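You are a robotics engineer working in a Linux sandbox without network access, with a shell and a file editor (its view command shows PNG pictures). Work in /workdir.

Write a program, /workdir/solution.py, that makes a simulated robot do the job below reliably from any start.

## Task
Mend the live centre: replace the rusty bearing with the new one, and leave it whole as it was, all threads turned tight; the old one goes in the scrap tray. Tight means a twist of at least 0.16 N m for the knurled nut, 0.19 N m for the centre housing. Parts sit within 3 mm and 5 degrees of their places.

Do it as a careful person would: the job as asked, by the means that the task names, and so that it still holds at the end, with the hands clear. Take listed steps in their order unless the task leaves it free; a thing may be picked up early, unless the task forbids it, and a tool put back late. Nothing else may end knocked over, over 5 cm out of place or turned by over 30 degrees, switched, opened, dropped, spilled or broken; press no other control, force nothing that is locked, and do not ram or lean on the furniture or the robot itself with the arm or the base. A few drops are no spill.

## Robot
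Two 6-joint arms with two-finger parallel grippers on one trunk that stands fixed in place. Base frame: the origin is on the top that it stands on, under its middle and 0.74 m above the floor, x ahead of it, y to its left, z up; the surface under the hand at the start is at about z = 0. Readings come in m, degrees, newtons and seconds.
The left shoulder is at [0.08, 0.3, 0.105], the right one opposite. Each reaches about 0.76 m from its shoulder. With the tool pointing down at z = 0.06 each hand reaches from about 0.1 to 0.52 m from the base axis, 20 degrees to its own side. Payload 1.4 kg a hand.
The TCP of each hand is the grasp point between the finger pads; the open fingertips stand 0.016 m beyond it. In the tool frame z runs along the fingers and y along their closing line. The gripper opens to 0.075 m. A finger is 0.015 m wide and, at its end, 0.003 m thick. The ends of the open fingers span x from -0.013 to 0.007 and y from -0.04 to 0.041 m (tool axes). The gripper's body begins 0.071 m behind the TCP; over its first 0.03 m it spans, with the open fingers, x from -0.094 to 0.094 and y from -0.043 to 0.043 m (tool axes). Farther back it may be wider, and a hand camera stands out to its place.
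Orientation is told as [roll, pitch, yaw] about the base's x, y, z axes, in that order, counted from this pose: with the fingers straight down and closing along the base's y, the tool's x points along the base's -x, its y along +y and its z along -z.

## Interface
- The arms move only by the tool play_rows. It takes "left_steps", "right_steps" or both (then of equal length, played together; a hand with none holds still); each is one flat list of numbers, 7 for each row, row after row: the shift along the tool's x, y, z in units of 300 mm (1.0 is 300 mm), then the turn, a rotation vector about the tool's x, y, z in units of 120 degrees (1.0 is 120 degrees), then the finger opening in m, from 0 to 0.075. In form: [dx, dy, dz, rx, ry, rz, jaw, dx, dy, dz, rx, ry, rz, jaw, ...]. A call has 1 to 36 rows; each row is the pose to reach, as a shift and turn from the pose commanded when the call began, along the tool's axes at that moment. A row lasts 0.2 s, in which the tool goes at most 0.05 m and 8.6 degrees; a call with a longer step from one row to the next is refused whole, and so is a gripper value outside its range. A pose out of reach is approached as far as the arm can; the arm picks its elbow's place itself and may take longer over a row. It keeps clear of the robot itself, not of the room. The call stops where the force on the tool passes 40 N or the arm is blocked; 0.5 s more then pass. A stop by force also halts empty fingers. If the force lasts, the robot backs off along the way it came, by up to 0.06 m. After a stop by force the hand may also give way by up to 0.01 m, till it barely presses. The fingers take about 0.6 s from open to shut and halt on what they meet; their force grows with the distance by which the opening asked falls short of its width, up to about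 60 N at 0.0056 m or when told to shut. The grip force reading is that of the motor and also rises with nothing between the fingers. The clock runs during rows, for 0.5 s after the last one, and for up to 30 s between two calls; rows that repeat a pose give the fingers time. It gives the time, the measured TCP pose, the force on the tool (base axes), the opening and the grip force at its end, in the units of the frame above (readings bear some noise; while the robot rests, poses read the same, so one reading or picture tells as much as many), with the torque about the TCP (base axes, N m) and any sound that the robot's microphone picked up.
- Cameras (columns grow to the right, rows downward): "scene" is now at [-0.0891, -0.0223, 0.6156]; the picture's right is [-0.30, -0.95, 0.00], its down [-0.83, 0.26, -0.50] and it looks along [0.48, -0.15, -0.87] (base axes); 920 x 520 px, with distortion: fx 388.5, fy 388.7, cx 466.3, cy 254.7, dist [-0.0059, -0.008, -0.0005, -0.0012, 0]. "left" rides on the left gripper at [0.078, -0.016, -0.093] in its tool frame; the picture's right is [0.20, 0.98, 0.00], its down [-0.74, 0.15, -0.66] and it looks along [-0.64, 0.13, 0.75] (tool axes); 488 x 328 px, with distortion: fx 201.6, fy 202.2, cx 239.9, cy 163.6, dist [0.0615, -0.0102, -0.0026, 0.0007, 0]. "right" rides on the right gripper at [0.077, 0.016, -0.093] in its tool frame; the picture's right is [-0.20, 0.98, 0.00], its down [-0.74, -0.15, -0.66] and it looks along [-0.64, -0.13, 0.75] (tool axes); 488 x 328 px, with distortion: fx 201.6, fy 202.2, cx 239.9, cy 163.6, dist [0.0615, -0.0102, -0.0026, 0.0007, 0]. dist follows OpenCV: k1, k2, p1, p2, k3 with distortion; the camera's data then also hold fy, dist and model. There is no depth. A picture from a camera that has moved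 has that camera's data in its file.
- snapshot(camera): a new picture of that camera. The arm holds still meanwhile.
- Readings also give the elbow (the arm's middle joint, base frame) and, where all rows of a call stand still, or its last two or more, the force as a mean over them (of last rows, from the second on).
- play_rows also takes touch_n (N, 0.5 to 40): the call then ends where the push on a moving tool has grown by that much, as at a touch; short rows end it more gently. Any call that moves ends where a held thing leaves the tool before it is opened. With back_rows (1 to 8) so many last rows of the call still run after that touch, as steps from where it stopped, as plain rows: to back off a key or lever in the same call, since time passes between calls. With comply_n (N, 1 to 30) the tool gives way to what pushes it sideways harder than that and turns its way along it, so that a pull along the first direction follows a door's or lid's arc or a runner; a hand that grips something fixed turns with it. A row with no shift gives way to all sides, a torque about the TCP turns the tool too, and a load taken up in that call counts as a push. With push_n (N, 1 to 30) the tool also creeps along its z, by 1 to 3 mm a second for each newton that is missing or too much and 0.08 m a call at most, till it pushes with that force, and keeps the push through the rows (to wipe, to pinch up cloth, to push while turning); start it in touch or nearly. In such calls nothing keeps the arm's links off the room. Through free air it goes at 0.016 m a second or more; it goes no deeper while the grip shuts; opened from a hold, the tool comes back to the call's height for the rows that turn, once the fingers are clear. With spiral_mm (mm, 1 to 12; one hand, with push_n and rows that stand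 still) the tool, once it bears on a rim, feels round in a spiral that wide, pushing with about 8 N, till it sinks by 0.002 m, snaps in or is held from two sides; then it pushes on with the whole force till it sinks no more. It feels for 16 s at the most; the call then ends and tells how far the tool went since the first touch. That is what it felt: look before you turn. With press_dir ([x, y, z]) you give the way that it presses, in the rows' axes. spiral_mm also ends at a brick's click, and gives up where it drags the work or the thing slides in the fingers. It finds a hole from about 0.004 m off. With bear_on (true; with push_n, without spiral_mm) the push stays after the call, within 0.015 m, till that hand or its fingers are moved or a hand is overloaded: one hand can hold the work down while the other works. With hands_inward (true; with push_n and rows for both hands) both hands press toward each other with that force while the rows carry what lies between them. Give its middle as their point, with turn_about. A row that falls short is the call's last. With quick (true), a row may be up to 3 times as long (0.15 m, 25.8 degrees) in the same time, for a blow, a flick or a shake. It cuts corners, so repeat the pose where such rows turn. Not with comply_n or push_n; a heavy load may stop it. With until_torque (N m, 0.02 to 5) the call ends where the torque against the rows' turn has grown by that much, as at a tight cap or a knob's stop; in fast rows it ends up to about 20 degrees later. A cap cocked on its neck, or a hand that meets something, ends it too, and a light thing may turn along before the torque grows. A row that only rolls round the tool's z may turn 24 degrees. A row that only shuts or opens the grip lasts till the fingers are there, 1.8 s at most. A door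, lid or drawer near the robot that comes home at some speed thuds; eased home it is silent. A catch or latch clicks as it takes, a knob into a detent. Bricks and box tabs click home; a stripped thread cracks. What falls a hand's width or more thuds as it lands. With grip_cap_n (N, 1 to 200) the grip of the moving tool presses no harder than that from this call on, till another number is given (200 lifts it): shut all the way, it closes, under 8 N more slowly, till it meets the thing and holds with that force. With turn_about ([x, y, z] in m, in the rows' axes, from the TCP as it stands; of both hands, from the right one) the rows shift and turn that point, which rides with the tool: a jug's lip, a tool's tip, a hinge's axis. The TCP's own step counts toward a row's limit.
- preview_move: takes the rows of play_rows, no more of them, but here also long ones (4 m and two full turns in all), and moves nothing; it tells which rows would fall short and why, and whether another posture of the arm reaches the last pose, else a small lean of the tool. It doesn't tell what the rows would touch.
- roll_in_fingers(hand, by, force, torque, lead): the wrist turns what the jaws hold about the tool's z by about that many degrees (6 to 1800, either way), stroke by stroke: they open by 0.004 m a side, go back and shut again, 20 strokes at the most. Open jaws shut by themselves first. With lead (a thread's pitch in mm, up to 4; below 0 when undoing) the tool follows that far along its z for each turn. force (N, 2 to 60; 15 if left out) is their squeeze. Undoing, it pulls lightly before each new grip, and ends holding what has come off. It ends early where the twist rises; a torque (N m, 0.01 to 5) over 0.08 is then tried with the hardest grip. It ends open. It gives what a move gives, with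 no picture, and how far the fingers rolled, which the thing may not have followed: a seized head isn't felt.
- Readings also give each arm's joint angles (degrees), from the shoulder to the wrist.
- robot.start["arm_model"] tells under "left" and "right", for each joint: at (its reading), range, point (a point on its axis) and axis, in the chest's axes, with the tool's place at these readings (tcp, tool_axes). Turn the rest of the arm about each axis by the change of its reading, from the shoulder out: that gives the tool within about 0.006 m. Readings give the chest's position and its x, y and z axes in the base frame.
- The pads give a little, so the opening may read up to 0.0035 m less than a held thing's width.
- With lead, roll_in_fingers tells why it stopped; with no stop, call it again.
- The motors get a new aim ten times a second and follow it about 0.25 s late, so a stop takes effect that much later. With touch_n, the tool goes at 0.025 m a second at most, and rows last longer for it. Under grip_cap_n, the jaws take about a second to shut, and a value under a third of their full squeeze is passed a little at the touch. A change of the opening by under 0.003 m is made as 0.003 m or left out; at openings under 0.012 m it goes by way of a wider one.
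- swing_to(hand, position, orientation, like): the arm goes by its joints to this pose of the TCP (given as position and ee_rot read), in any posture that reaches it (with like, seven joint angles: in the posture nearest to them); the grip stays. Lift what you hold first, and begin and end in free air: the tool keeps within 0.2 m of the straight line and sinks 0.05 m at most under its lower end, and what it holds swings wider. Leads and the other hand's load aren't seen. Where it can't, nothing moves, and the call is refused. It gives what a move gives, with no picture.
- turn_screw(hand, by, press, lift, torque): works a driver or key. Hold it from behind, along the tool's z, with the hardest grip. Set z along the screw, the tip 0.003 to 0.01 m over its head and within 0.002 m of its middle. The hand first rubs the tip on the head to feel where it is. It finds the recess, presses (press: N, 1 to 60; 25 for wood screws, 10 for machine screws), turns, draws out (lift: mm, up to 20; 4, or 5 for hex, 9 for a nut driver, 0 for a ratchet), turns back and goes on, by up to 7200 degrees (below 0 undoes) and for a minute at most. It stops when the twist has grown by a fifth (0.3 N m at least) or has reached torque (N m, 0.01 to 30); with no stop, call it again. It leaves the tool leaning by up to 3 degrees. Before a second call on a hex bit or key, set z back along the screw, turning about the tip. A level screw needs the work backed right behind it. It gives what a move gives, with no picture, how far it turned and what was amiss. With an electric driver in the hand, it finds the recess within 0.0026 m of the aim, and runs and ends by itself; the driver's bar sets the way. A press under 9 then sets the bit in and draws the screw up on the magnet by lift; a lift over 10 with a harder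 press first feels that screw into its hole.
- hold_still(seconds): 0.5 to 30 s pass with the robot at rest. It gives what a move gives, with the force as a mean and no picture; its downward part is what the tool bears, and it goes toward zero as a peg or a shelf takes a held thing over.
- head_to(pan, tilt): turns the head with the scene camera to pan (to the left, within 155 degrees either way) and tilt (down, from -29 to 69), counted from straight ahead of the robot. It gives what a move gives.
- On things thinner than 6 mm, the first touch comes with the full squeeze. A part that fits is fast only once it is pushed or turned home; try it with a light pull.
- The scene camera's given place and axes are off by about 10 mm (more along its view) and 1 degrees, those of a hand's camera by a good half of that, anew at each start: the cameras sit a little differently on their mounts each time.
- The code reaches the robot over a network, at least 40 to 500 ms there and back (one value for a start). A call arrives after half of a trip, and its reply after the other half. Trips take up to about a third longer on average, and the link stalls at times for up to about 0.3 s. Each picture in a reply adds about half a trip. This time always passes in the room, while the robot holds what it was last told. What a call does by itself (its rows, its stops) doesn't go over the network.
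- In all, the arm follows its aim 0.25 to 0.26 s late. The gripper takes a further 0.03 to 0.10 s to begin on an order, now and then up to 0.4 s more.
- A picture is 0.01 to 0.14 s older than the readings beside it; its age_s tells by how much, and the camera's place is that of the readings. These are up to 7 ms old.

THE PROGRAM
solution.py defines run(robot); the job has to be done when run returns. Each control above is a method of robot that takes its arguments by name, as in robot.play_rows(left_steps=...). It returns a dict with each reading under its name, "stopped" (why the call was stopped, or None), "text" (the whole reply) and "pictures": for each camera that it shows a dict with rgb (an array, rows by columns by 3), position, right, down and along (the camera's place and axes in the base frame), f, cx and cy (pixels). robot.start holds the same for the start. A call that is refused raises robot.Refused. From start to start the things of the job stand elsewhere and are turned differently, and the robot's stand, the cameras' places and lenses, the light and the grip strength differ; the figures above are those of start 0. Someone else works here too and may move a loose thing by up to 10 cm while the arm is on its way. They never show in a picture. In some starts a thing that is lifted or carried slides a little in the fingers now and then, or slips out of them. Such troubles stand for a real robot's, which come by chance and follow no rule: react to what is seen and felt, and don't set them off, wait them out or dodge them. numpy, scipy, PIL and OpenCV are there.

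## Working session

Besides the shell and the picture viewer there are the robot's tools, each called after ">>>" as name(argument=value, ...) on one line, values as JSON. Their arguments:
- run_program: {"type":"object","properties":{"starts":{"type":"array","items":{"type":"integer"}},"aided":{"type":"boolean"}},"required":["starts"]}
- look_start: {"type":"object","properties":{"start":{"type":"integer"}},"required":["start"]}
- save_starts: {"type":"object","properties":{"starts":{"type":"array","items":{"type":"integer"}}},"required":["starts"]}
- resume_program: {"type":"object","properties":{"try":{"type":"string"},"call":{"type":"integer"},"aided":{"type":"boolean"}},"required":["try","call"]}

Start 0 reads:
clock: 0.0
left_position: [0.3989, 0.2929, 0.1183]
left_ee_rot: [-0.9, 0.0, 0.5]
left_contact_force: [-0.3, -0.1, -0.3]
left_ft_torque: [-0.03, -0.02, -0.01]
left_opening: 0.075
left_grip_force: 0.0
left_joint angles: [0.6, 24.8, 0.0, 75.7, 79.4, 89.1, 1.1]
left_elbow: [0.191, 0.299, 0.345]
right_position: [0.2383, -0.4597, 0.1249]
right_ee_rot: [0.7, -0.2, -1.1]
right_contact_force: [0.7, -0.7, 0.2]
right_ft_torque: [-0.01, -0.02, 0.0]
right_opening: 0.075
right_grip_force: 0.0
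right_joint angles: [-36.3, 0.7, 0.0, 104.0, 75.6, 89.3, -35.1]
right_elbow: [0.079, -0.3139, 0.369]
chest position: [-0.0002, -0.0, 0.1049]
chest axes: [[1.0, 0.0, 0.0], [0.0, 1.0, 0.0], [0.0, 0.0, 1.0]]
head pan, tilt: [-17.4, 59.9]
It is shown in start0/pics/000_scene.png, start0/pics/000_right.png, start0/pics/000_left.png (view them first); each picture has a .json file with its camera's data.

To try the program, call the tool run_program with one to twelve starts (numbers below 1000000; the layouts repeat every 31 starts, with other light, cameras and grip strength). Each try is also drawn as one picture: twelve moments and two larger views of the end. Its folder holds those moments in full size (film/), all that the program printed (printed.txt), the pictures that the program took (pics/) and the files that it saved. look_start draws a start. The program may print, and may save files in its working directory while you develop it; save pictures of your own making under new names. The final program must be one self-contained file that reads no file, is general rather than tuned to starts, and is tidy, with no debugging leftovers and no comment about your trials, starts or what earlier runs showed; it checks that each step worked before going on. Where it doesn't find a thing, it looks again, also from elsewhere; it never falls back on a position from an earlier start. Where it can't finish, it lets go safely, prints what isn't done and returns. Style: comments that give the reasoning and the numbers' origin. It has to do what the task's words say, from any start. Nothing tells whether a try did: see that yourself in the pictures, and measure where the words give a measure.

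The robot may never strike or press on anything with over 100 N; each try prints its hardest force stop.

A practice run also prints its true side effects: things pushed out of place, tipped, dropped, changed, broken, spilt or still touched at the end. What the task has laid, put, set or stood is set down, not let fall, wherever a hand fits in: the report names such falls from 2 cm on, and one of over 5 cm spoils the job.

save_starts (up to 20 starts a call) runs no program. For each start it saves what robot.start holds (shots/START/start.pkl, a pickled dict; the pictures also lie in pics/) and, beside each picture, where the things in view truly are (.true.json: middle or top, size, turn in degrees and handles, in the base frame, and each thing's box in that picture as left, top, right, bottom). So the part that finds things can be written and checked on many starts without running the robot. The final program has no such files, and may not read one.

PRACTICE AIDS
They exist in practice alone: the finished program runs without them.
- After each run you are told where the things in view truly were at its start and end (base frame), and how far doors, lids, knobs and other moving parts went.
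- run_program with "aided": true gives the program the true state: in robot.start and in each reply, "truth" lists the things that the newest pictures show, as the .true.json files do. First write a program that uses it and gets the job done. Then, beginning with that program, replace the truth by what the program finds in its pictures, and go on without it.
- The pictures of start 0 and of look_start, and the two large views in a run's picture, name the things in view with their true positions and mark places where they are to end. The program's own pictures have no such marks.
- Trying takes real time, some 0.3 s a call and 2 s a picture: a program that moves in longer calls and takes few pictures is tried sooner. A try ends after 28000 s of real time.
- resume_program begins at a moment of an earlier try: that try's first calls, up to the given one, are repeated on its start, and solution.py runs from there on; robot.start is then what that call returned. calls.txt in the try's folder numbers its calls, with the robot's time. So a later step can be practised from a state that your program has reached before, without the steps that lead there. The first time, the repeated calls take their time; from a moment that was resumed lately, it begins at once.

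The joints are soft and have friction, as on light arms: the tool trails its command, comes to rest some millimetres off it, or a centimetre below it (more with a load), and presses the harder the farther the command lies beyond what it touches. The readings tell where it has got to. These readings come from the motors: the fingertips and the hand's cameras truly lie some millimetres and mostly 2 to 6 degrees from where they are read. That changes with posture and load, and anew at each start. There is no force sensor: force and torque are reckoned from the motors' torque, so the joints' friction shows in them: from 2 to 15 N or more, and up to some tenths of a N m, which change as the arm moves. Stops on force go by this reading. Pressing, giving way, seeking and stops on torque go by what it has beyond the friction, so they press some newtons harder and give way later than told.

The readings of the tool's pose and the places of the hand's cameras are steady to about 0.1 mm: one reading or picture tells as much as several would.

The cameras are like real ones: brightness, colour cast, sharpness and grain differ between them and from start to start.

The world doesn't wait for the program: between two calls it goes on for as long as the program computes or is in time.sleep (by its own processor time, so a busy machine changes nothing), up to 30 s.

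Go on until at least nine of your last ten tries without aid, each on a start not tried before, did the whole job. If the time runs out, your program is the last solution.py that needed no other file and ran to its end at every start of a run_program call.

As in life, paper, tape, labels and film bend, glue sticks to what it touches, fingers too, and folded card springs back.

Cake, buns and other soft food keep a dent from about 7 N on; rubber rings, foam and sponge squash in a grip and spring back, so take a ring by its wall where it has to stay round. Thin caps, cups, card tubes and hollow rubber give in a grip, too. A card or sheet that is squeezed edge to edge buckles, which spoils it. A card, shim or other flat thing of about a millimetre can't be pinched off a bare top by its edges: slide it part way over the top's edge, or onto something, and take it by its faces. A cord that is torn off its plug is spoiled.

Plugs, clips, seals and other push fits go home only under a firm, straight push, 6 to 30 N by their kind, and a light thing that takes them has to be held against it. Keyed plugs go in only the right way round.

```bash
cd /workdir; ls -laR . | head -50; cat start0/pics/*.json; nproc; free -g; python3 -c "import cv2, numpy, scipy; print(cv2.__version__, numpy.__version__, scipy.__version__)"
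```

```text
.:
total 16
drwxr-xr-x  4 agent agent 4096 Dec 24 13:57 .
drwxr-xr-x 22 root  root  4096 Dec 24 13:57 ..
drwxr-xr-x  2 agent agent 4096 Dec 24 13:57 pics
drwxr-xr-x  3 agent agent 4096 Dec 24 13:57 start0

./pics:
total 8
drwxr-xr-x 2 agent agent 4096 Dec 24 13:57 .
drwxr-xr-x 4 agent agent 4096 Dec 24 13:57 ..

./start0:
total 12
drwxr-xr-x 3 agent agent 4096 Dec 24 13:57 .
drwxr-xr-x 4 agent agent 4096 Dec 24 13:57 ..
drwxr-xr-x 2 agent agent 4096 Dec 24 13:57 pics

./start0/pics:
total 916
drwxr-xr-x 2 agent agent   4096 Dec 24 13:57 .
drwxr-xr-x 3 agent agent   4096 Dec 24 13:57 ..
-rw-r--r-- 1 agent agent    277 Jan  1  1970 000_left.json
-rw-r--r-- 1 agent agent 164828 Jan  1  1970 000_left.png
-rw-r--r-- 1 agent agent    277 Jan  1  1970 000_right.json
-rw-r--r-- 1 agent agent 174886 Jan  1  1970 000_right.png
-rw-r--r-- 1 agent agent    280 Jan  1  1970 000_scene.json
-rw-r--r-- 1 agent agent 572166 Jan  1  1970 000_scene.png
{"position": [0.3208, 0.2777, 0.2118], "right": [-0.2105, 0.9774, -0.0154], "down": [0.7368, 0.1689, 0.6546], "along": [0.6425, 0.1264, -0.7558], "f": 201.6, "cx": 239.9, "cy": 163.6, "fy": 202.2, "dist": [0.0615, -0.0102, -0.0026, 0.0007, 0], "model": "radial", "age_s": 0.04}{"position": [0.1607, -0.4435, 0.218], "right": [0.2228, 0.9748, 0.0121], "down": [0.7326, -0.1756, 0.6576], "along": [0.6432, -0.1377, -0.7532], "f": 201.6, "cx": 239.9, "cy": 163.6, "fy": 202.2, "dist": [0.0615, -0.0102, -0.0026, 0.0007, 0], "model": "radial", "age_s": 0.04}{"position": [-0.0891, -0.0223, 0.6156], "right": [-0.2998, -0.954, 0.0], "down": [-0.8255, 0.2594, -0.5013], "along": [0.4782, -0.1503, -0.8653], "f": 388.5, "cx": 466.3, "cy": 254.7, "fy": 388.7, "dist": [-0.0059, -0.008, -0.0005, -0.0012, 0], "model": "radial", "age_s": 0.027}2
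               total        used        free      shared  buff/cache   available
Mem:               3           0           3           0           0           3
Swap:              0           0           0
4.12.0 2.3.5 1.16.1
```

View /workdir/start0/pics/000_scene.png

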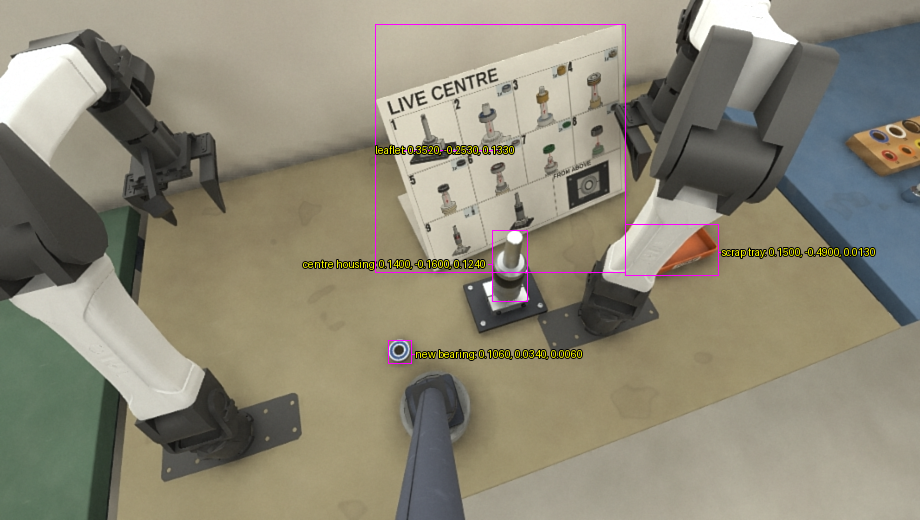

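View /workdir/start0/pics/000_right.png

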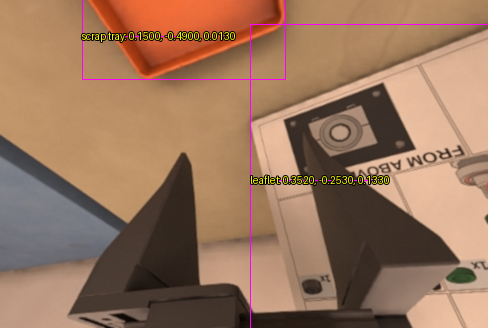

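View /workdir/start0/pics/000_left.png

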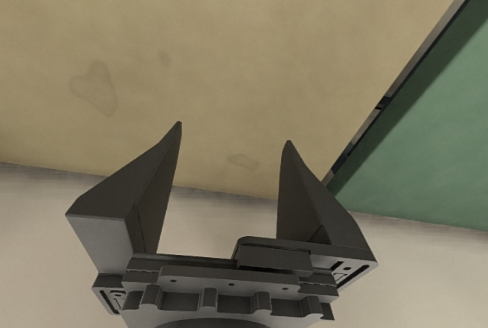

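>>> save_starts(starts=[0,1,2,3,4,5,6,7,8,9,10,11,12,13,14,15,16,17,18,19])

```text
shots/0: start.pkl, pics/000_scene.true.json, pics/000_right.true.json, pics/000_left.true.json
shots/1: start.pkl, pics/000_scene.true.json, pics/000_right.true.json, pics/000_left.true.json
shots/2: start.pkl, pics/000_scene.true.json, pics/000_right.true.json, pics/000_left.true.json
shots/3: start.pkl, pics/000_scene.true.json, pics/000_right.true.json, pics/000_left.true.json
shots/4: start.pkl, pics/000_scene.true.json, pics/000_right.true.json, pics/000_left.true.json
shots/5: start.pkl, pics/000_scene.true.json, pics/000_right.true.json, pics/000_left.true.json
shots/6: start.pkl, pics/000_scene.true.json, pics/000_right.true.json, pics/000_left.true.json
shots/7: start.pkl, pics/000_scene.true.json, pics/000_right.true.json, pics/000_left.true.json
shots/8: start.pkl, pics/000_scene.true.json, pics/000_right.true.json, pics/000_left.true.json
shots/9: start.pkl, pics/000_scene.true.json, pics/000_right.true.json, pics/000_left.true.json
shots/10: start.pkl, pics/000_scene.true.json, pics/000_right.true.json, pics/000_left.true.json
shots/11: start.pkl, pics/000_scene.true.json, pics/000_right.true.json, pics/000_left.true.json
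shots/12: start.pkl, pics/000_scene.true.json, pics/000_right.true.json, pics/000_left.true.json
shots/13: start.pkl, pics/000_scene.true.json, pics/000_right.true.json, pics/000_left.true.json
shots/14: start.pkl, pics/000_scene.true.json, pics/000_right.true.json, pics/000_left.true.json
shots/15: start.pkl, pics/000_scene.true.json, pics/000_right.true.json, pics/000_left.true.json
shots/16: start.pkl, pics/000_scene.true.json, pics/000_right.true.json, pics/000_left.true.json
shots/17: start.pkl, pics/000_scene.true.json, pics/000_right.true.json, pics/000_left.true.json
shots/18: start.pkl, pics/000_scene.true.json, pics/000_right.true.json, pics/000_left.true.json
shots/19: start.pkl, pics/000_scene.true.json, pics/000_right.true.json, pics/000_left.true.json
```

```bash
cd /workdir; python3 -c "
from PIL import Image
im=Image.open('start0/pics/000_scene.png').crop((360,10,660,350)).resize((1200,1360),Image.LANCZOS); im.save('/tmp/a.png')"
```

```text
(no output)
```

View /tmp/a.png

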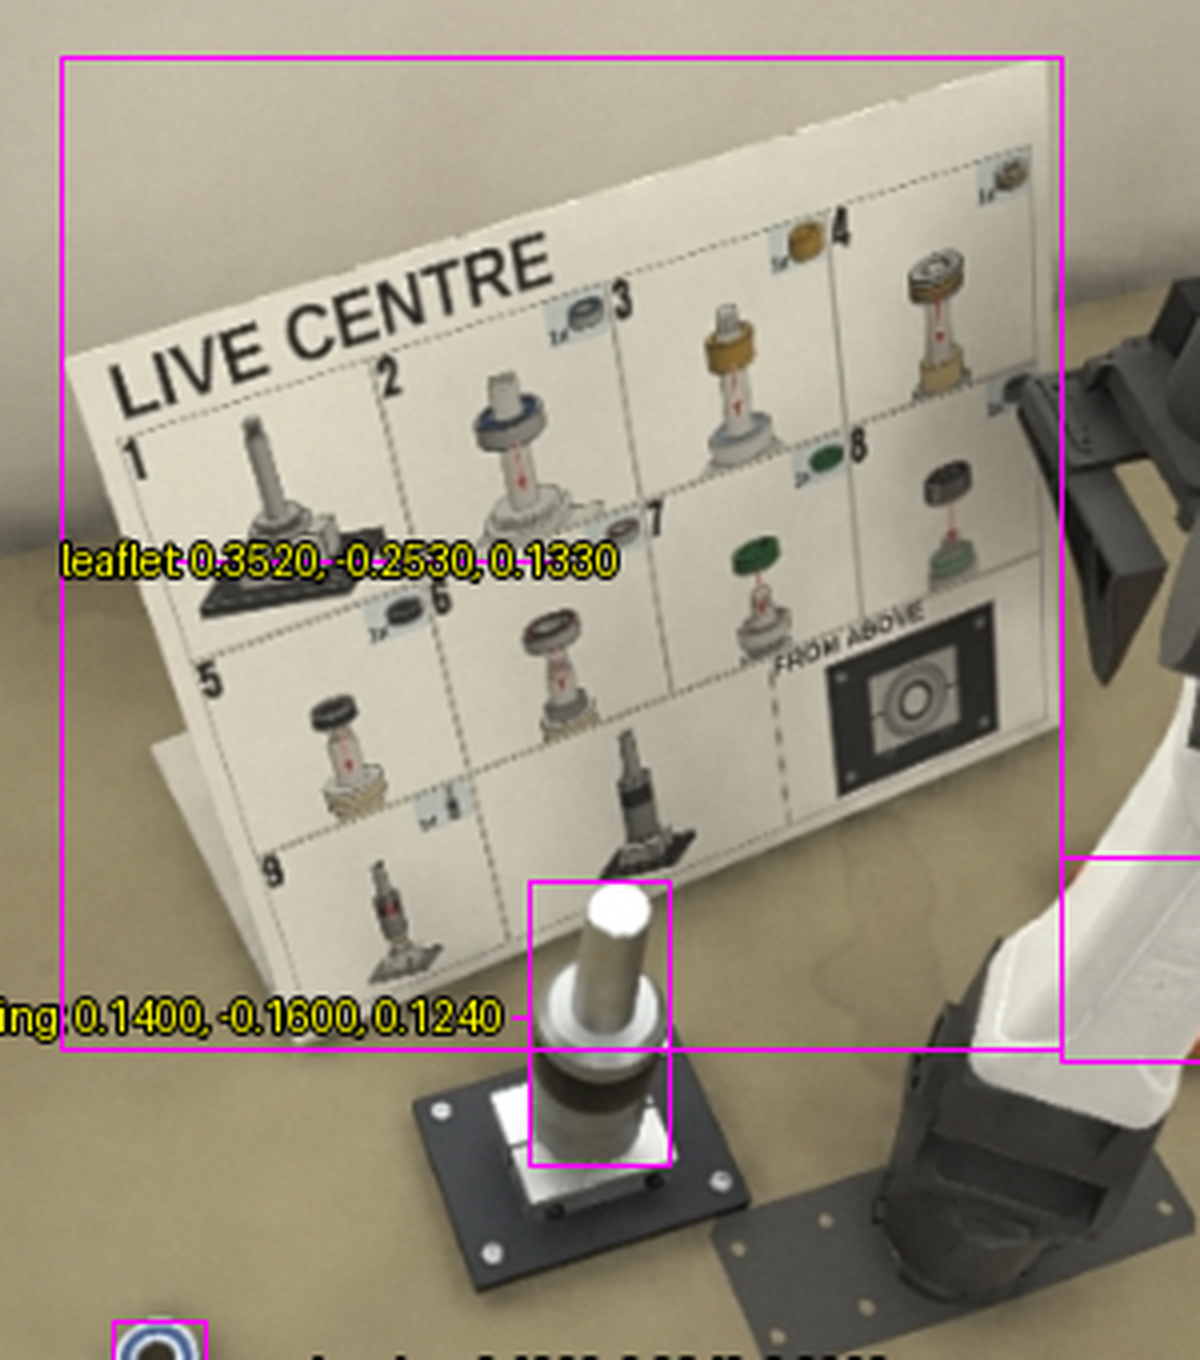

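```bash
cd /workdir; ls shots/0 shots/0/pics; for s in 0 1 2 3; do echo == $s; cat shots/$s/pics/000_scene.true.json; echo; done; python3 -c "
import pickle
d=pickle.load(open('shots/0/start.pkl','rb'))
for k,v in d.items():
    if k=='pictures':
        for c,p in v.items(): print(c,{a:(b if a!='rgb' else b.shape) for a,b in p.items()})
    else: print(k,v)
"
```

```text
shots/0:
pics
start.pkl

shots/0/pics:
000_left.json
000_left.png
000_left.true.json
000_right.json
000_right.png
000_right.true.json
000_scene.json
000_scene.png
000_scene.true.json
== 0
{"time_s": 0.0, "things": [{"name": "new bearing", "centre": [0.106, 0.034, 0.006], "size": [0.035, 0.035, 0.011], "yaw": -109.0, "tilt": 0, "foot_top_z": [0.0, 0.011], "box": [388, 340, 411, 363]}, {"name": "centre housing", "centre": [0.14, -0.16, 0.124], "size": [0.047, 0.047, 0.156], "yaw": -90.0, "tilt": 0, "foot_top_z": [0.046, 0.202], "box": [492, 230, 527, 301]}, {"name": "scrap tray", "centre": [0.15, -0.49, 0.013], "size": [0.13, 0.1, 0.025], "yaw": -88.0, "tilt": 0, "foot_top_z": [0.0, 0.025], "box": [625, 224, 718, 275]}, {"name": "leaflet", "centre": [0.352, -0.253, 0.133], "size": [0.42, 0.193, 0.265], "yaw": -82.0, "tilt": 0, "foot_top_z": [0.0, 0.265], "box": [375, 24, 625, 272]}]}
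== 1
{"time_s": 0.0, "things": [{"name": "new bearing", "centre": [0.225, 0.278, 0.006], "size": [0.035, 0.035, 0.011], "yaw": 112.0, "tilt": 0, "foot_top_z": [0.0, 0.011], "box": [324, 230, 343, 248]}, {"name": "centre housing", "centre": [0.19, 0.19, 0.124], "size": [0.047, 0.047, 0.156], "yaw": -90.0, "tilt": 0, "foot_top_z": [0.046, 0.202], "box": [336, 189, 384, 259]}, {"name": "scrap", "top": [0.2, -0.14, 0.004], "size": [0.124, 0.094], "yaw": -88.0}, {"name": "leaflet", "centre": [0.468, 0.167, 0.133], "size": [0.42, 0.193, 0.265], "yaw": -84.0, "tilt": 0, "foot_top_z": [0.0, 0.265], "box": [291, 1, 508, 186]}, {"name": "scrap tray", "centre": [0.2, -0.14, 0.013], "size": [0.13, 0.1, 0.025], "yaw": -88.0, "tilt": 0, "foot_top_z": [0.0, 0.025], "box": [517, 229, 594, 282]}]}
== 2
{"time_s": 0.0, "things": [{"name": "new bearing", "centre": [0.187, 0.076, 0.006], "size": [0.035, 0.035, 0.011], "yaw": 82.0, "tilt": 0, "foot_top_z": [0.0, 0.011], "box": [360, 378, 382, 401]}, {"name": "centre housing", "centre": [0.19, -0.11, 0.124], "size": [0.047, 0.047, 0.156], "yaw": -90.0, "tilt": 0, "foot_top_z": [0.046, 0.202], "box": [465, 295, 498, 366]}, {"name": "scrap", "top": [0.2, -0.44, 0.004], "size": [0.124, 0.094], "yaw": -88.0}, {"name": "scrap tray", "centre": [0.2, -0.44, 0.013], "size": [0.13, 0.1, 0.025], "yaw": -88.0, "tilt": 0, "foot_top_z": [0.0, 0.025], "box": [601, 288, 670, 344]}, {"name": "leaflet", "centre": [0.391, -0.203, 0.133], "size": [0.42, 0.193, 0.265], "yaw": -94.0, "tilt": 0, "foot_top_z": [0.0, 0.265], "box": [376, 136, 617, 319]}]}
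== 3
{"time_s": 0.0, "things": [{"name": "new bearing", "centre": [0.205, 0.2, 0.006], "size": [0.035, 0.035, 0.011], "yaw": 61.0, "tilt": 0, "foot_top_z": [0.0, 0.011], "box": [315, 351, 337, 372]}, {"name": "centre housing", "centre": [0.19, 0.09, 0.124], "size": [0.047, 0.047, 0.156], "yaw": -90.0, "tilt": 0, "foot_top_z": [0.046, 0.202], "box": [354, 299, 398, 365]}, {"name": "scrap", "top": [0.2, -0.24, 0.004], "size": [0.124, 0.094], "yaw": -88.0}, {"name": "scrap tray", "centre": [0.2, -0.24, 0.013], "size": [0.13, 0.1, 0.025], "yaw": -88.0, "tilt": 0, "foot_top_z": [0.0, 0.025], "box": [525, 295, 610, 359]}, {"name": "leaflet", "centre": [0.479, -0.049, 0.133], "size": [0.42, 0.193, 0.265], "yaw": -99.0, "tilt": 0, "foot_top_z": [0.0, 0.265], "box": [323, 112, 555, 265]}]}
stopped None
text clock: 0.0
left_position: [0.3989, 0.2929, 0.1183]
left_ee_rot: [-0.9, 0.0, 0.5]
left_contact_force: [-0.3, -0.1, -0.3]
left_ft_torque: [-0.03, -0.02, -0.01]
left_opening: 0.075
left_grip_force: 0.0
left_joint angles: [0.6, 24.8, 0.0, 75.7, 79.4, 89.1, 1.1]
left_elbow: [0.191, 0.299, 0.345]
right_position: [0.2383, -0.4597, 0.1249]
right_ee_rot: [0.7, -0.2, -1.1]
right_contact_force: [0.7, -0.7, 0.2]
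right_ft_torque: [-0.01, -0.02, 0.0]
right_opening: 0.075
right_grip_force: 0.0
right_joint angles: [-36.3, 0.7, 0.0, 104.0, 75.6, 89.3, -35.1]
right_elbow: [0.079, -0.3139, 0.369]
chest position: [-0.0002, -0.0, 0.1049]
chest axes: [[1.0, 0.0, 0.0], [0.0, 1.0, 0.0], [0.0, 0.0, 1.0]]
head pan, tilt: [-17.4, 59.9]
clock 0.0
left_position [0.3989, 0.2929, 0.1183]
left_ee_rot [-0.9, 0.0, 0.5]
left_contact_force [-0.3, -0.1, -0.3]
left_ft_torque [-0.03, -0.02, -0.01]
left_opening 0.075
left_grip_force 0.0
left_joint angles [0.6, 24.8, 0.0, 75.7, 79.4, 89.1, 1.1]
left_elbow [0.191, 0.299, 0.345]
right_position [0.2383, -0.4597, 0.1249]
right_ee_rot [0.7, -0.2, -1.1]
right_contact_force [0.7, -0.7, 0.2]
right_ft_torque [-0.01, -0.02, 0.0]
right_opening 0.075
right_grip_force 0.0
right_joint angles [-36.3, 0.7, 0.0, 104.0, 75.6, 89.3, -35.1]
right_elbow [0.079, -0.3139, 0.369]
chest position [-0.0002, -0.0, 0.1049]
chest axes [[1.0, 0.0, 0.0], [0.0, 1.0, 0.0], [0.0, 0.0, 1.0]]
head pan, tilt [-17.4, 59.9]
scene {'position': array([-0.0891, -0.0223,  0.6156]), 'right': array([-0.2998, -0.954 ,  0.    ]), 'down': array([-0.8255,  0.2594, -0.5013]), 'along': array([ 0.4782, -0.1503, -0.8653]), 'f': 388.5, 'cx': 466.3, 'cy': 254.7, 'fy': 388.7, 'dist': array([-0.0059, -0.008 , -0.0005, -0.0012,  0.    ]), 'model': 'radial', 'age_s': 0.027, 'rgb': (520, 920, 3)}
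right {'position': array([ 0.1607, -0.4435,  0.218 ]), 'right': array([0.2228, 0.9748, 0.0121]), 'down': array([ 0.7326, -0.1756,  0.6576]), 'along': array([ 0.6432, -0.1377, -0.7532]), 'f': 201.6, 'cx': 239.9, 'cy': 163.6, 'fy': 202.2, 'dist': array([ 0.0615, -0.0102, -0.0026,  0.0007,  0.    ]), 'model': 'radial', 'age_s': 0.04, 'rgb': (328, 488, 3)}
left {'position': array([0.3208, 0.2777, 0.2118]), 'right': array([-0.2105,  0.9774, -0.0154]), 'down': array([0.7368, 0.1689, 0.6546]), 'along': array([ 0.6425,  0.1264, -0.7558]), 'f': 201.6, 'cx': 239.9, 'cy': 163.6, 'fy': 202.2, 'dist': array([ 0.0615, -0.0102, -0.0026,  0.0007,  0.    ]), 'model': 'radial', 'age_s': 0.04, 'rgb': (328, 488, 3)}
arm_model {'left': {'at': [0.63, 24.85, 0.0, 75.73, 79.38, 89.08, 1.11], 'range': [[-148.0, 173.0], [-88.0, 118.0], [0.0, 0.0], [2.0, 175.0], [-88.0, 88.0], [2.0, 178.0], [-118.0, 118.0]], 'point': [[0.06, 0.3, -0.0409], [0.08, 0.2998, 0.0], [0.08, 0.2998, 0.0], [0.1909, 0.2985, 0.2396], [0.4428, 0.2958, 0.2536], [0.4823, 0.2954, 0.1796], [0.4428, 0.2953, 0.1443]], 'axis': [[0.0, 0.0, -1.0], [0.0109, 0.9999, 0.0], [0.0, 0.0, 0.0], [0.0109, 0.9999, 0.0], [0.0109, 0.9999, 0.0], [0.9999, -0.0109, 0.0008], [-0.0006, 0.016, 0.9999]], 'slides': [False, False, False, False, False, False, False], 'tcp': [0.3989, 0.2928, 0.0133], 'tool_axes': [[-1.0, -0.0084, -0.0004], [-0.0084, 0.9998, -0.016], [0.0006, -0.016, -0.9999]]}, 'right': {'at': [-36.26, 0.66, 0.0, 103.96, 75.59, 89.33, -35.14], 'range': [[-148.0, 173.0], [-88.0, 118.0], [0.0, 0.0], [2.0, 175.0], [-88.0, 88.0], [2.0, 178.0], [-118.0, 118.0]], 'point': [[0.06, -0.3, -0.0409], [0.0761, -0.3118, 0.0], [0.0761, -0.3118, 0.0], [0.0786, -0.3136, 0.264], [0.282, -0.4628, 0.2603], [0.3136, -0.486, 0.1861], [0.2819, -0.4622, 0.151]], 'axis':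 [[0.0, 0.0, 1.0], [0.5914, 0.8064, 0.0], [0.0, 0.0, 0.0], [0.5914, 0.8064, 0.0], [0.5914, 0.8064, 0.0], [-0.8064, 0.5914, 0.0036], [0.0041, 0.0116, -0.9999]], 'slides': [False, False, False, False, False, False, False], 'tcp': [0.2384, -0.4598, 0.0198], 'tool_axes': [[-0.9998, 0.0195, -0.0038], [0.0194, 0.9997, 0.0117], [0.0041, 0.0116, -0.9999]]}}
```

```bash
cd /workdir; python3 -c "
from PIL import Image
import pickle
for g in range(2):
  W=Image.new('RGB',(1840,1560))
  for i in range(6):
    s=g*6+i+1
    d=pickle.load(open(f'shots/{s}/start.pkl','rb'))
    W.paste(Image.fromarray(d['pictures']['scene']['rgb']),((i%2)*920,(i//2)*520))
  W.save(f'/tmp/m{g}.png')
"
```

```text
(no output)
```

View /tmp/m0.png

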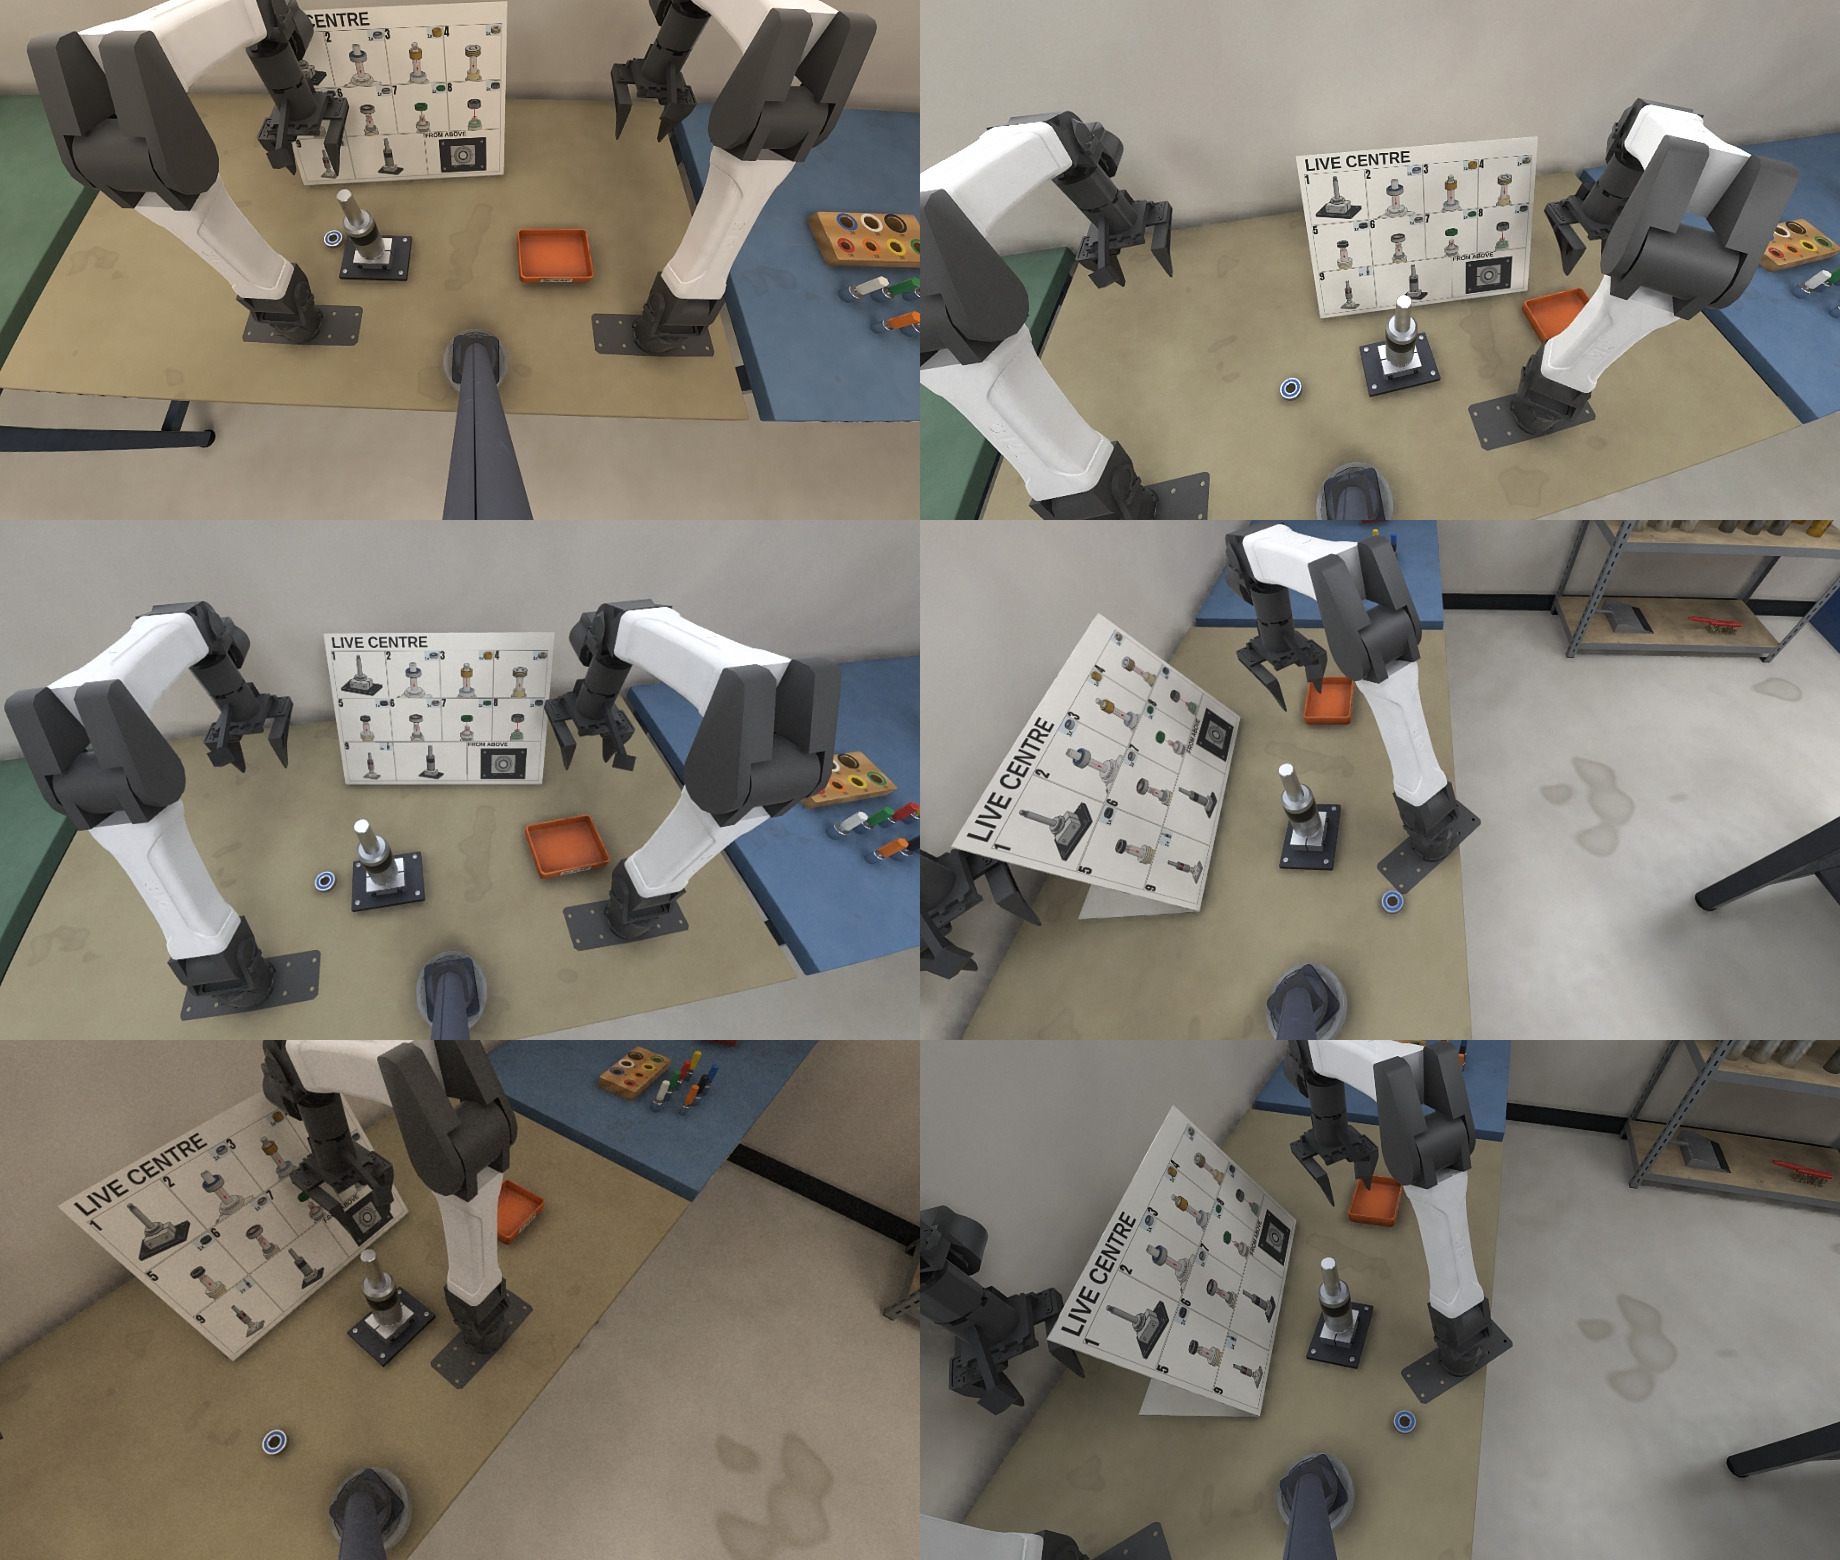

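>>> save_starts(starts=[20,21,22,23,24,25,26,27,28,29,30,31,32,33,34,35,36,37,38,39])

```text
shots/20: start.pkl, pics/000_scene.true.json, pics/000_right.true.json, pics/000_left.true.json
shots/21: start.pkl, pics/000_scene.true.json, pics/000_right.true.json, pics/000_left.true.json
shots/22: start.pkl, pics/000_scene.true.json, pics/000_right.true.json, pics/000_left.true.json
shots/23: start.pkl, pics/000_scene.true.json, pics/000_right.true.json, pics/000_left.true.json
shots/24: start.pkl, pics/000_scene.true.json, pics/000_right.true.json, pics/000_left.true.json
shots/25: start.pkl, pics/000_scene.true.json, pics/000_right.true.json, pics/000_left.true.json
shots/26: start.pkl, pics/000_scene.true.json, pics/000_right.true.json, pics/000_left.true.json
shots/27: start.pkl, pics/000_scene.true.json, pics/000_right.true.json, pics/000_left.true.json
shots/28: start.pkl, pics/000_scene.true.json, pics/000_right.true.json, pics/000_left.true.json
shots/29: start.pkl, pics/000_scene.true.json, pics/000_right.true.json, pics/000_left.true.json
shots/30: start.pkl, pics/000_scene.true.json, pics/000_right.true.json, pics/000_left.true.json
shots/31: start.pkl, pics/000_scene.true.json, pics/000_right.true.json, pics/000_left.true.json
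shots/32: start.pkl, pics/000_scene.true.json, pics/000_right.true.json, pics/000_left.true.json
shots/33: start.pkl, pics/000_scene.true.json, pics/000_right.true.json, pics/000_left.true.json
shots/34: start.pkl, pics/000_scene.true.json, pics/000_right.true.json, pics/000_left.true.json
shots/35: start.pkl, pics/000_scene.true.json, pics/000_right.true.json, pics/000_left.true.json
shots/36: start.pkl, pics/000_scene.true.json, pics/000_right.true.json, pics/000_left.true.json
shots/37: start.pkl, pics/000_scene.true.json, pics/000_right.true.json, pics/000_left.true.json
shots/38: start.pkl, pics/000_scene.true.json, pics/000_right.true.json, pics/000_left.true.json
shots/39: start.pkl, pics/000_scene.true.json, pics/000_right.true.json, pics/000_left.true.json
```

```bash
cd /workdir; cat > /tmp/l.py <<'E'
import json,pickle,glob
for s in range(40):
    T={}
    for f in glob.glob(f'shots/{s}/pics/*.true.json'):
        for t in json.load(open(f))['things']: T[t['name']]=t
    d=pickle.load(open(f'shots/{s}/start.pkl','rb'))
    g=lambda n:(T[n]['centre'][:2],T[n]['yaw']) if n in T else None
    print(s,'H',g('centre housing'),'B',g('new bearing') and g('new bearing')[0],'T',g('scrap tray'),'L',g('leaflet'),d['head pan, tilt'],'l',d['left_position'][:3],'r',d['right_position'][:3],[n for n in T if n not in('centre housing','new bearing','scrap tray','leaflet','scrap')])
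E
python3 /tmp/l.py
```

```text
0 H ([0.14, -0.16], -90.0) B [0.106, 0.034] T ([0.15, -0.49], -88.0) L ([0.352, -0.253], -82.0) [-17.4, 59.9] l [0.3989, 0.2929, 0.1183] r [0.2383, -0.4597, 0.1249] []
1 H ([0.19, 0.19], -90.0) B [0.225, 0.278] T ([0.2, -0.14], -88.0) L ([0.468, 0.167], -84.0) [1.7, 63.6] l [0.3069, 0.2925, 0.118] r [0.4006, -0.2924, 0.1222] []
2 H ([0.19, -0.11], -90.0) B [0.187, 0.076] T ([0.2, -0.44], -88.0) L ([0.391, -0.203], -94.0) [-12.5, 50.3] l [0.3958, 0.2916, 0.1177] r [0.2378, -0.4614, 0.1248] []
3 H ([0.19, 0.09], -90.0) B [0.205, 0.2] T ([0.2, -0.24], -88.0) L ([0.479, -0.049], -99.0) [-9.5, 52.9] l [0.3992, 0.2917, 0.1239] r [0.3089, -0.2937, 0.125] []
4 H ([0.212, -0.156], -45.0) B [0.029, -0.181] T ([0.453, -0.382], -43.0) L ([0.449, -0.003], -39.0) [-41.8, 54.4] l [0.3001, 0.239, 0.1185] r [0.399, -0.2933, 0.1227] []
5 H ([0.19, -0.21], -90.0) B [0.175, 0.037] T ([0.2, -0.54], -88.0) L ([0.442, -0.198], -87.0) [-48.9, 57.7] l [0.399, 0.293, 0.1183] r [0.3078, -0.2935, 0.1247] []
6 H ([0.212, -0.156], -45.0) B [0.019, -0.16] T ([0.453, -0.382], -43.0) L ([0.378, -0.011], -34.0) [-33.1, 56.6] l [0.3005, 0.2384, 0.1164] r [0.4003, -0.2924, 0.1225] []
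7 H ([0.212, -0.156], -45.0) B [0.144, -0.199] T ([0.453, -0.382], -43.0) L ([0.332, 0.076], -28.0) [-40.3, 49.2] l [0.3001, 0.24, 0.125] r [0.3994, -0.2925, 0.1226] []
8 H ([0.19, 0.09], -90.0) B [0.136, 0.23] T ([0.2, -0.24], -88.0) L ([0.456, 0.195], -76.0) [-5.7, 56.9] l [0.3085, 0.292, 0.1251] r [0.3997, -0.2922, 0.1225] []
9 H ([0.19, -0.06], -90.0) B [0.135, 0.129] T ([0.2, -0.39], -88.0) L ([0.419, -0.011], -94.0) [-15.8, 55.8] l [0.4003, 0.2918, 0.1184] r [0.3992, -0.2921, 0.1247] []
10 H ([0.14, -0.16], -90.0) B [0.112, -0.075] T ([0.15, -0.49], -88.0) L ([0.355, -0.071], -87.0) [-41.9, 59.4] l [0.3994, 0.2914, 0.1174] r [0.2939, -0.3733, 0.124] []
11 H ([0.14, -0.16], -90.0) B [0.157, -0.045] T ([0.15, -0.49], -88.0) L ([0.431, -0.144], -94.0) [-42.3, 61.6] l [0.397, 0.2916, 0.1189] r [0.3078, -0.2933, 0.125] []
12 H ([0.19, -0.16], -90.0) B [0.287, -0.085] T ([0.2, -0.49], -88.0) L ([0.448, -0.104], -88.0) [-20.6, 67.6] l [0.3997, 0.2921, 0.1183] r [0.3083, -0.2931, 0.125] []
13 H ([0.19, -0.21], -90.0) B [0.259, -0.177] T ([0.2, -0.54], -88.0) L ([0.465, -0.127], -100.0) [-35.5, 48.8] l [0.3981, 0.2927, 0.1164] r [0.3074, -0.2929, 0.1295] []
14 H ([0.19, 0.09], -90.0) B [0.081, 0.091] T ([0.2, -0.24], -88.0) L ([0.444, 0.205], -70.0) [-29.5, 62.7] l [0.3002, 0.2415, 0.1247] r [0.4007, -0.2914, 0.1221] []
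15 H ([0.14, -0.11], -90.0) B [0.174, -0.03] T ([0.15, -0.44], -88.0) L ([0.409, -0.234], -87.0) [-41.7, 66.0] l [0.3985, 0.2923, 0.1216] r [0.3068, -0.2935, 0.1269] []
16 H ([0.19, -0.06], -90.0) B [0.227, 0.175] T ([0.2, -0.39], -88.0) L ([0.38, 0.065], -90.0) [-12.9, 59.7] l [0.2995, 0.2417, 0.1443] r [0.3996, -0.2925, 0.1224] []
17 H ([0.14, -0.16], -90.0) B [0.226, -0.168] T ([0.15, -0.49], -88.0) L ([0.404, -0.039], -82.0) [-51.5, 58.6] l [0.3993, 0.2921, 0.1208] r [0.3073, -0.2936, 0.1254] []
18 H ([0.19, -0.06], -90.0) B [0.125, 0.155] T ([0.2, -0.39], -88.0) L ([0.363, 0.042], -92.0) [-29.3, 65.9] l [0.407, 0.2942, 0.1053] r [0.3995, -0.2926, 0.1221] []
19 H ([0.212, -0.156], -45.0) B [0.01, -0.108] T ([0.453, -0.382], -43.0) L ([0.306, 0.046], -43.0) [-34.4, 65.2] l [0.2986, 0.2419, 0.1161] r [0.4011, -0.293, 0.1231] []
20 H ([0.19, 0.19], -90.0) B [0.302, 0.153] T ([0.2, -0.14], -88.0) L ([0.475, 0.208], -79.0) [25.4, 53.2] l [0.3071, 0.2916, 0.1163] r [0.4015, -0.2929, 0.1232] []
21 H ([0.19, 0.09], -90.0) B [0.19, 0.204] T ([0.2, -0.24], -88.0) L ([0.418, 0.112], -91.0) [-12.5, 67.6] l [0.3064, 0.2918, 0.1232] r [0.3984, -0.2924, 0.1275] []
22 H ([0.19, 0.19], -90.0) B [0.137, 0.081] T ([0.2, -0.14], -88.0) L ([0.438, 0.245], -107.0) [-3.4, 55.5] l [0.3066, 0.2929, 0.1258] r [0.4003, -0.2942, 0.1229] []
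23 H ([0.14, -0.16], -90.0) B None T ([0.15, -0.49], -88.0) L ([0.44, -0.192], -98.0) [-65.4, 55.1] l [0.3996, 0.2923, 0.1177] r [0.3071, -0.2932, 0.1246] []
24 H ([0.19, -0.11], -90.0) B [0.238, 0.222] T ([0.2, -0.44], -88.0) L ([0.389, -0.031], -91.0) [-7.3, 60.1] l [0.3992, 0.2926, 0.118] r [0.2951, -0.3737, 0.1247] []
25 H ([0.19, -0.11], -90.0) B [0.209, 0.073] T ([0.2, -0.44], -88.0) L ([0.409, -0.004], -77.0) [-21.1, 60.4] l [0.3993, 0.2926, 0.1163] r [0.4001, -0.2932, 0.1227] []
26 H ([0.19, 0.09], -90.0) B [0.132, 0.174] T ([0.2, -0.24], -88.0) L ([0.419, 0.011], -99.0) [-10.0, 63.3] l [0.3981, 0.2927, 0.1148] r [0.3989, -0.2923, 0.1223] []
27 H ([0.19, -0.11], -90.0) B [0.167, 0.083] T ([0.2, -0.44], -88.0) L ([0.45, -0.21], -84.0) [-36.3, 56.3] l [0.3959, 0.2931, 0.1243] r [0.3088, -0.2935, 0.1243] []
28 H ([0.19, 0.09], -90.0) B [0.074, 0.163] T ([0.2, -0.24], -88.0) L ([0.414, 0.129], -102.0) [-2.3, 64.4] l [0.3083, 0.2934, 0.1441] r [0.4005, -0.2932, 0.1225] []
29 H ([0.19, -0.11], -90.0) B [0.198, 0.084] T ([0.2, -0.44], -88.0) L ([0.409, -0.015], -78.0) [-39.8, 60.3] l [0.4009, 0.292, 0.1181] r [0.4005, -0.2929, 0.1227] []
30 H ([0.141, -0.085], -45.0) B [0.066, -0.137] T ([0.382, -0.311], -43.0) L ([0.254, 0.074], -31.0) [-33.3, 66.2] l [0.2992, 0.2405, 0.1217] r [0.3979, -0.2918, 0.1269] []
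31 H ([0.14, -0.16], -90.0) B [0.106, 0.034] T ([0.15, -0.49], -88.0) L ([0.352, -0.253], -82.0) [-20.8, 62.5] l [0.3986, 0.2927, 0.118] r [0.2383, -0.4599, 0.1246] []
32 H ([0.19, 0.19], -90.0) B [0.225, 0.278] T ([0.2, -0.14], -88.0) L ([0.468, 0.167], -84.0) [-12.8, 67.8] l [0.3068, 0.2925, 0.1179] r [0.401, -0.2923, 0.1223] []
33 H ([0.19, -0.11], -90.0) B [0.187, 0.076] T ([0.2, -0.44], -88.0) L ([0.391, -0.203], -94.0) [-32.0, 62.5] l [0.3958, 0.2918, 0.1175] r [0.2377, -0.4616, 0.1247] []
34 H ([0.19, 0.09], -90.0) B [0.205, 0.2] T ([0.2, -0.24], -88.0) L ([0.479, -0.049], -99.0) [-12.6, 68.8] l [0.399, 0.2917, 0.1241] r [0.309, -0.2938, 0.1251] []
35 H ([0.212, -0.156], -45.0) B [0.029, -0.181] T ([0.453, -0.382], -43.0) L ([0.449, -0.003], -39.0) [-23.6, 60.0] l [0.3005, 0.239, 0.1187] r [0.3991, -0.2935, 0.123] []
36 H ([0.19, -0.21], -90.0) B [0.175, 0.037] T ([0.2, -0.54], -88.0) L ([0.442, -0.198], -87.0) [-43.1, 56.4] l [0.399, 0.293, 0.118] r [0.3078, -0.2933, 0.1248] []
37 H ([0.212, -0.156], -45.0) B [0.019, -0.16] T ([0.453, -0.382], -43.0) L ([0.378, -0.011], -34.0) [-36.2, 54.8] l [0.3006, 0.2383, 0.1165] r [0.4004, -0.2923, 0.1223] []
38 H ([0.212, -0.156], -45.0) B [0.144, -0.199] T ([0.453, -0.382], -43.0) L ([0.332, 0.076], -28.0) [-16.3, 65.1] l [0.3002, 0.2401, 0.1249] r [0.3991, -0.2926, 0.1226] []
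39 H ([0.19, 0.09], -90.0) B [0.136, 0.23] T ([0.2, -0.24], -88.0) L ([0.456, 0.195], -76.0) [-3.5, 63.2] l [0.3087, 0.292, 0.1252] r [0.3998, -0.2925, 0.1229] []
```

```bash
mkdir -p /workdir/dev; cd /workdir/dev; cat > kin.py <<'E'
import numpy as np, pickle
from scipy.spatial.transform import Rotation as Rot
from scipy.optimize import least_squares
class Kin:
    def __init__(s, m, chest):
        s.at=np.array(m['at']); s.rng=np.array(m['range']); s.pt=np.array(m['point'])+chest; s.ax=np.array(m['axis'])
        s.tcp=np.array(m['tcp'])+chest; s.R=np.array(m['tool_axes']).T
        s.J=[0,1,3,4,5,6]
    def fk(s,q,pts=False):
        R=np.eye(3); t=np.zeros(3); P=[]
        for j in s.J:
            P.append(R@s.pt[j]+t)
            r=Rot.from_rotvec(s.ax[j]/np.linalg.norm(s.ax[j])*np.radians(q[j]-s.at[j])).as_matrix()
            t=R@(s.pt[j]-r@s.pt[j])+t; R=R@r
        if pts: return R@s.tcp+t, R@s.R, P
        return R@s.tcp+t, R@s.R
    def ik(s,p,R,q0=None):
        q0=s.at.copy() if q0 is None else np.array(q0,float)
        def f(x):
            q=q0.copy(); q[s.J]=x; a,b=s.fk(q)
            return np.r_[(a-p)*1000, Rot.from_matrix(b@R.T).as_rotvec()*200]
        r=least_squares(f,q0[s.J]); q=q0.copy(); q[s.J]=r.x
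        return q, r.cost
if __name__=='__main__':
    d=pickle.load(open('../shots/0/start.pkl','rb'))
    for side in ('left','right'):
        k=Kin(d['arm_model'][side],np.array(d['chest position']))
        q=np.array([0,0,0,90,90,90,0.])
        p,R,P=k.fk(q,True); print(side,p.round(4),R.round(3),np.array(P).round(4),sep='\n')
    R0=np.diag([-1.,1,-1])
    for r in (0.1,0.15,0.2,0.25,0.3,0.35,0.4,0.45,0.5):
        out=[]
        for tilt in (0,10,20,30,45,60,90):
            zs=[]
            for z in np.arange(0.0,0.4,0.01):
                R=Rot.from_euler('y',-tilt,degrees=True).as_matrix()@R0
                q,c=k.ik(np.array([0.06+r,-0.3,z]),R,[0,20,0,80,70,90,0])
                if c<1e-3 and np.all(q>=k.rng[:,0]-1e-9) and np.all(q<=k.rng[:,1]+1e-9): zs.append(z)
            out.append((tilt,round(float(min(zs)),2),round(float(max(zs)),2)) if zs else None)
        print(r,out)
E
python3 kin.py
```

```text
left
[0.2808 0.3    0.1886]
[[-1. -0.  0.]
 [-0.  1.  0.]
 [-0.  0. -1.]]
[[0.0598 0.3    0.064 ]
 [0.0798 0.3    0.1049]
 [0.0797 0.2999 0.3689]
 [0.3248 0.3    0.4289]
 [0.3643 0.3    0.3549]
 [0.3247 0.3001 0.3196]]
right
[ 0.2808 -0.2999  0.1887]
[[-1. -0.  0.]
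 [-0.  1.  0.]
 [-0.  0. -1.]]
[[ 0.0598 -0.3     0.064 ]
 [ 0.0798 -0.3     0.1049]
 [ 0.0798 -0.3     0.3689]
 [ 0.3248 -0.3     0.429 ]
 [ 0.3643 -0.3     0.355 ]
 [ 0.3248 -0.3     0.3197]]
0.1 [(0, 0.0, 0.14), (10, 0.0, 0.16), (20, 0.0, 0.19), (30, 0.0, 0.22), (45, 0.06, 0.29), (60, 0.16, 0.37), (90, 0.31, 0.39)]
0.15 [(0, 0.0, 0.16), (10, 0.0, 0.19), (20, 0.0, 0.22), (30, 0.0, 0.26), (45, 0.0, 0.33), (60, 0.1, 0.39), (90, 0.28, 0.39)]
0.2 [(0, 0.0, 0.17), (10, 0.0, 0.21), (20, 0.0, 0.24), (30, 0.0, 0.29), (45, 0.0, 0.36), (60, 0.04, 0.39), (90, 0.22, 0.39)]
0.25 [(0, 0.0, 0.17), (10, 0.0, 0.21), (20, 0.0, 0.25), (30, 0.0, 0.3), (45, 0.0, 0.37), (60, 0.02, 0.39), (90, 0.15, 0.39)]
0.3 [(0, 0.0, 0.16), (10, 0.0, 0.21), (20, 0.0, 0.25), (30, 0.0, 0.3), (45, 0.0, 0.37), (60, 0.0, 0.39), (90, 0.14, 0.39)]
0.35 [(0, 0.0, 0.14), (10, 0.0, 0.19), (20, 0.0, 0.24), (30, 0.0, 0.29), (45, 0.0, 0.37), (60, 0.0, 0.39), (90, 0.09, 0.39)]
0.4 [(0, 0.0, 0.11), (10, 0.0, 0.17), (20, 0.0, 0.22), (30, 0.0, 0.28), (45, 0.0, 0.35), (60, 0.0, 0.39), (90, 0.08, 0.39)]
0.45 [(0, 0.0, 0.05), (10, 0.0, 0.12), (20, 0.0, 0.19), (30, 0.0, 0.25), (45, 0.0, 0.33), (60, 0.0, 0.39), (90, 0.06, 0.39)]
0.5 [None, (10, 0.0, 0.04), (20, 0.0, 0.13), (30, 0.0, 0.2), (45, 0.0, 0.29), (60, 0.0, 0.37), (90, 0.02, 0.39)]
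```

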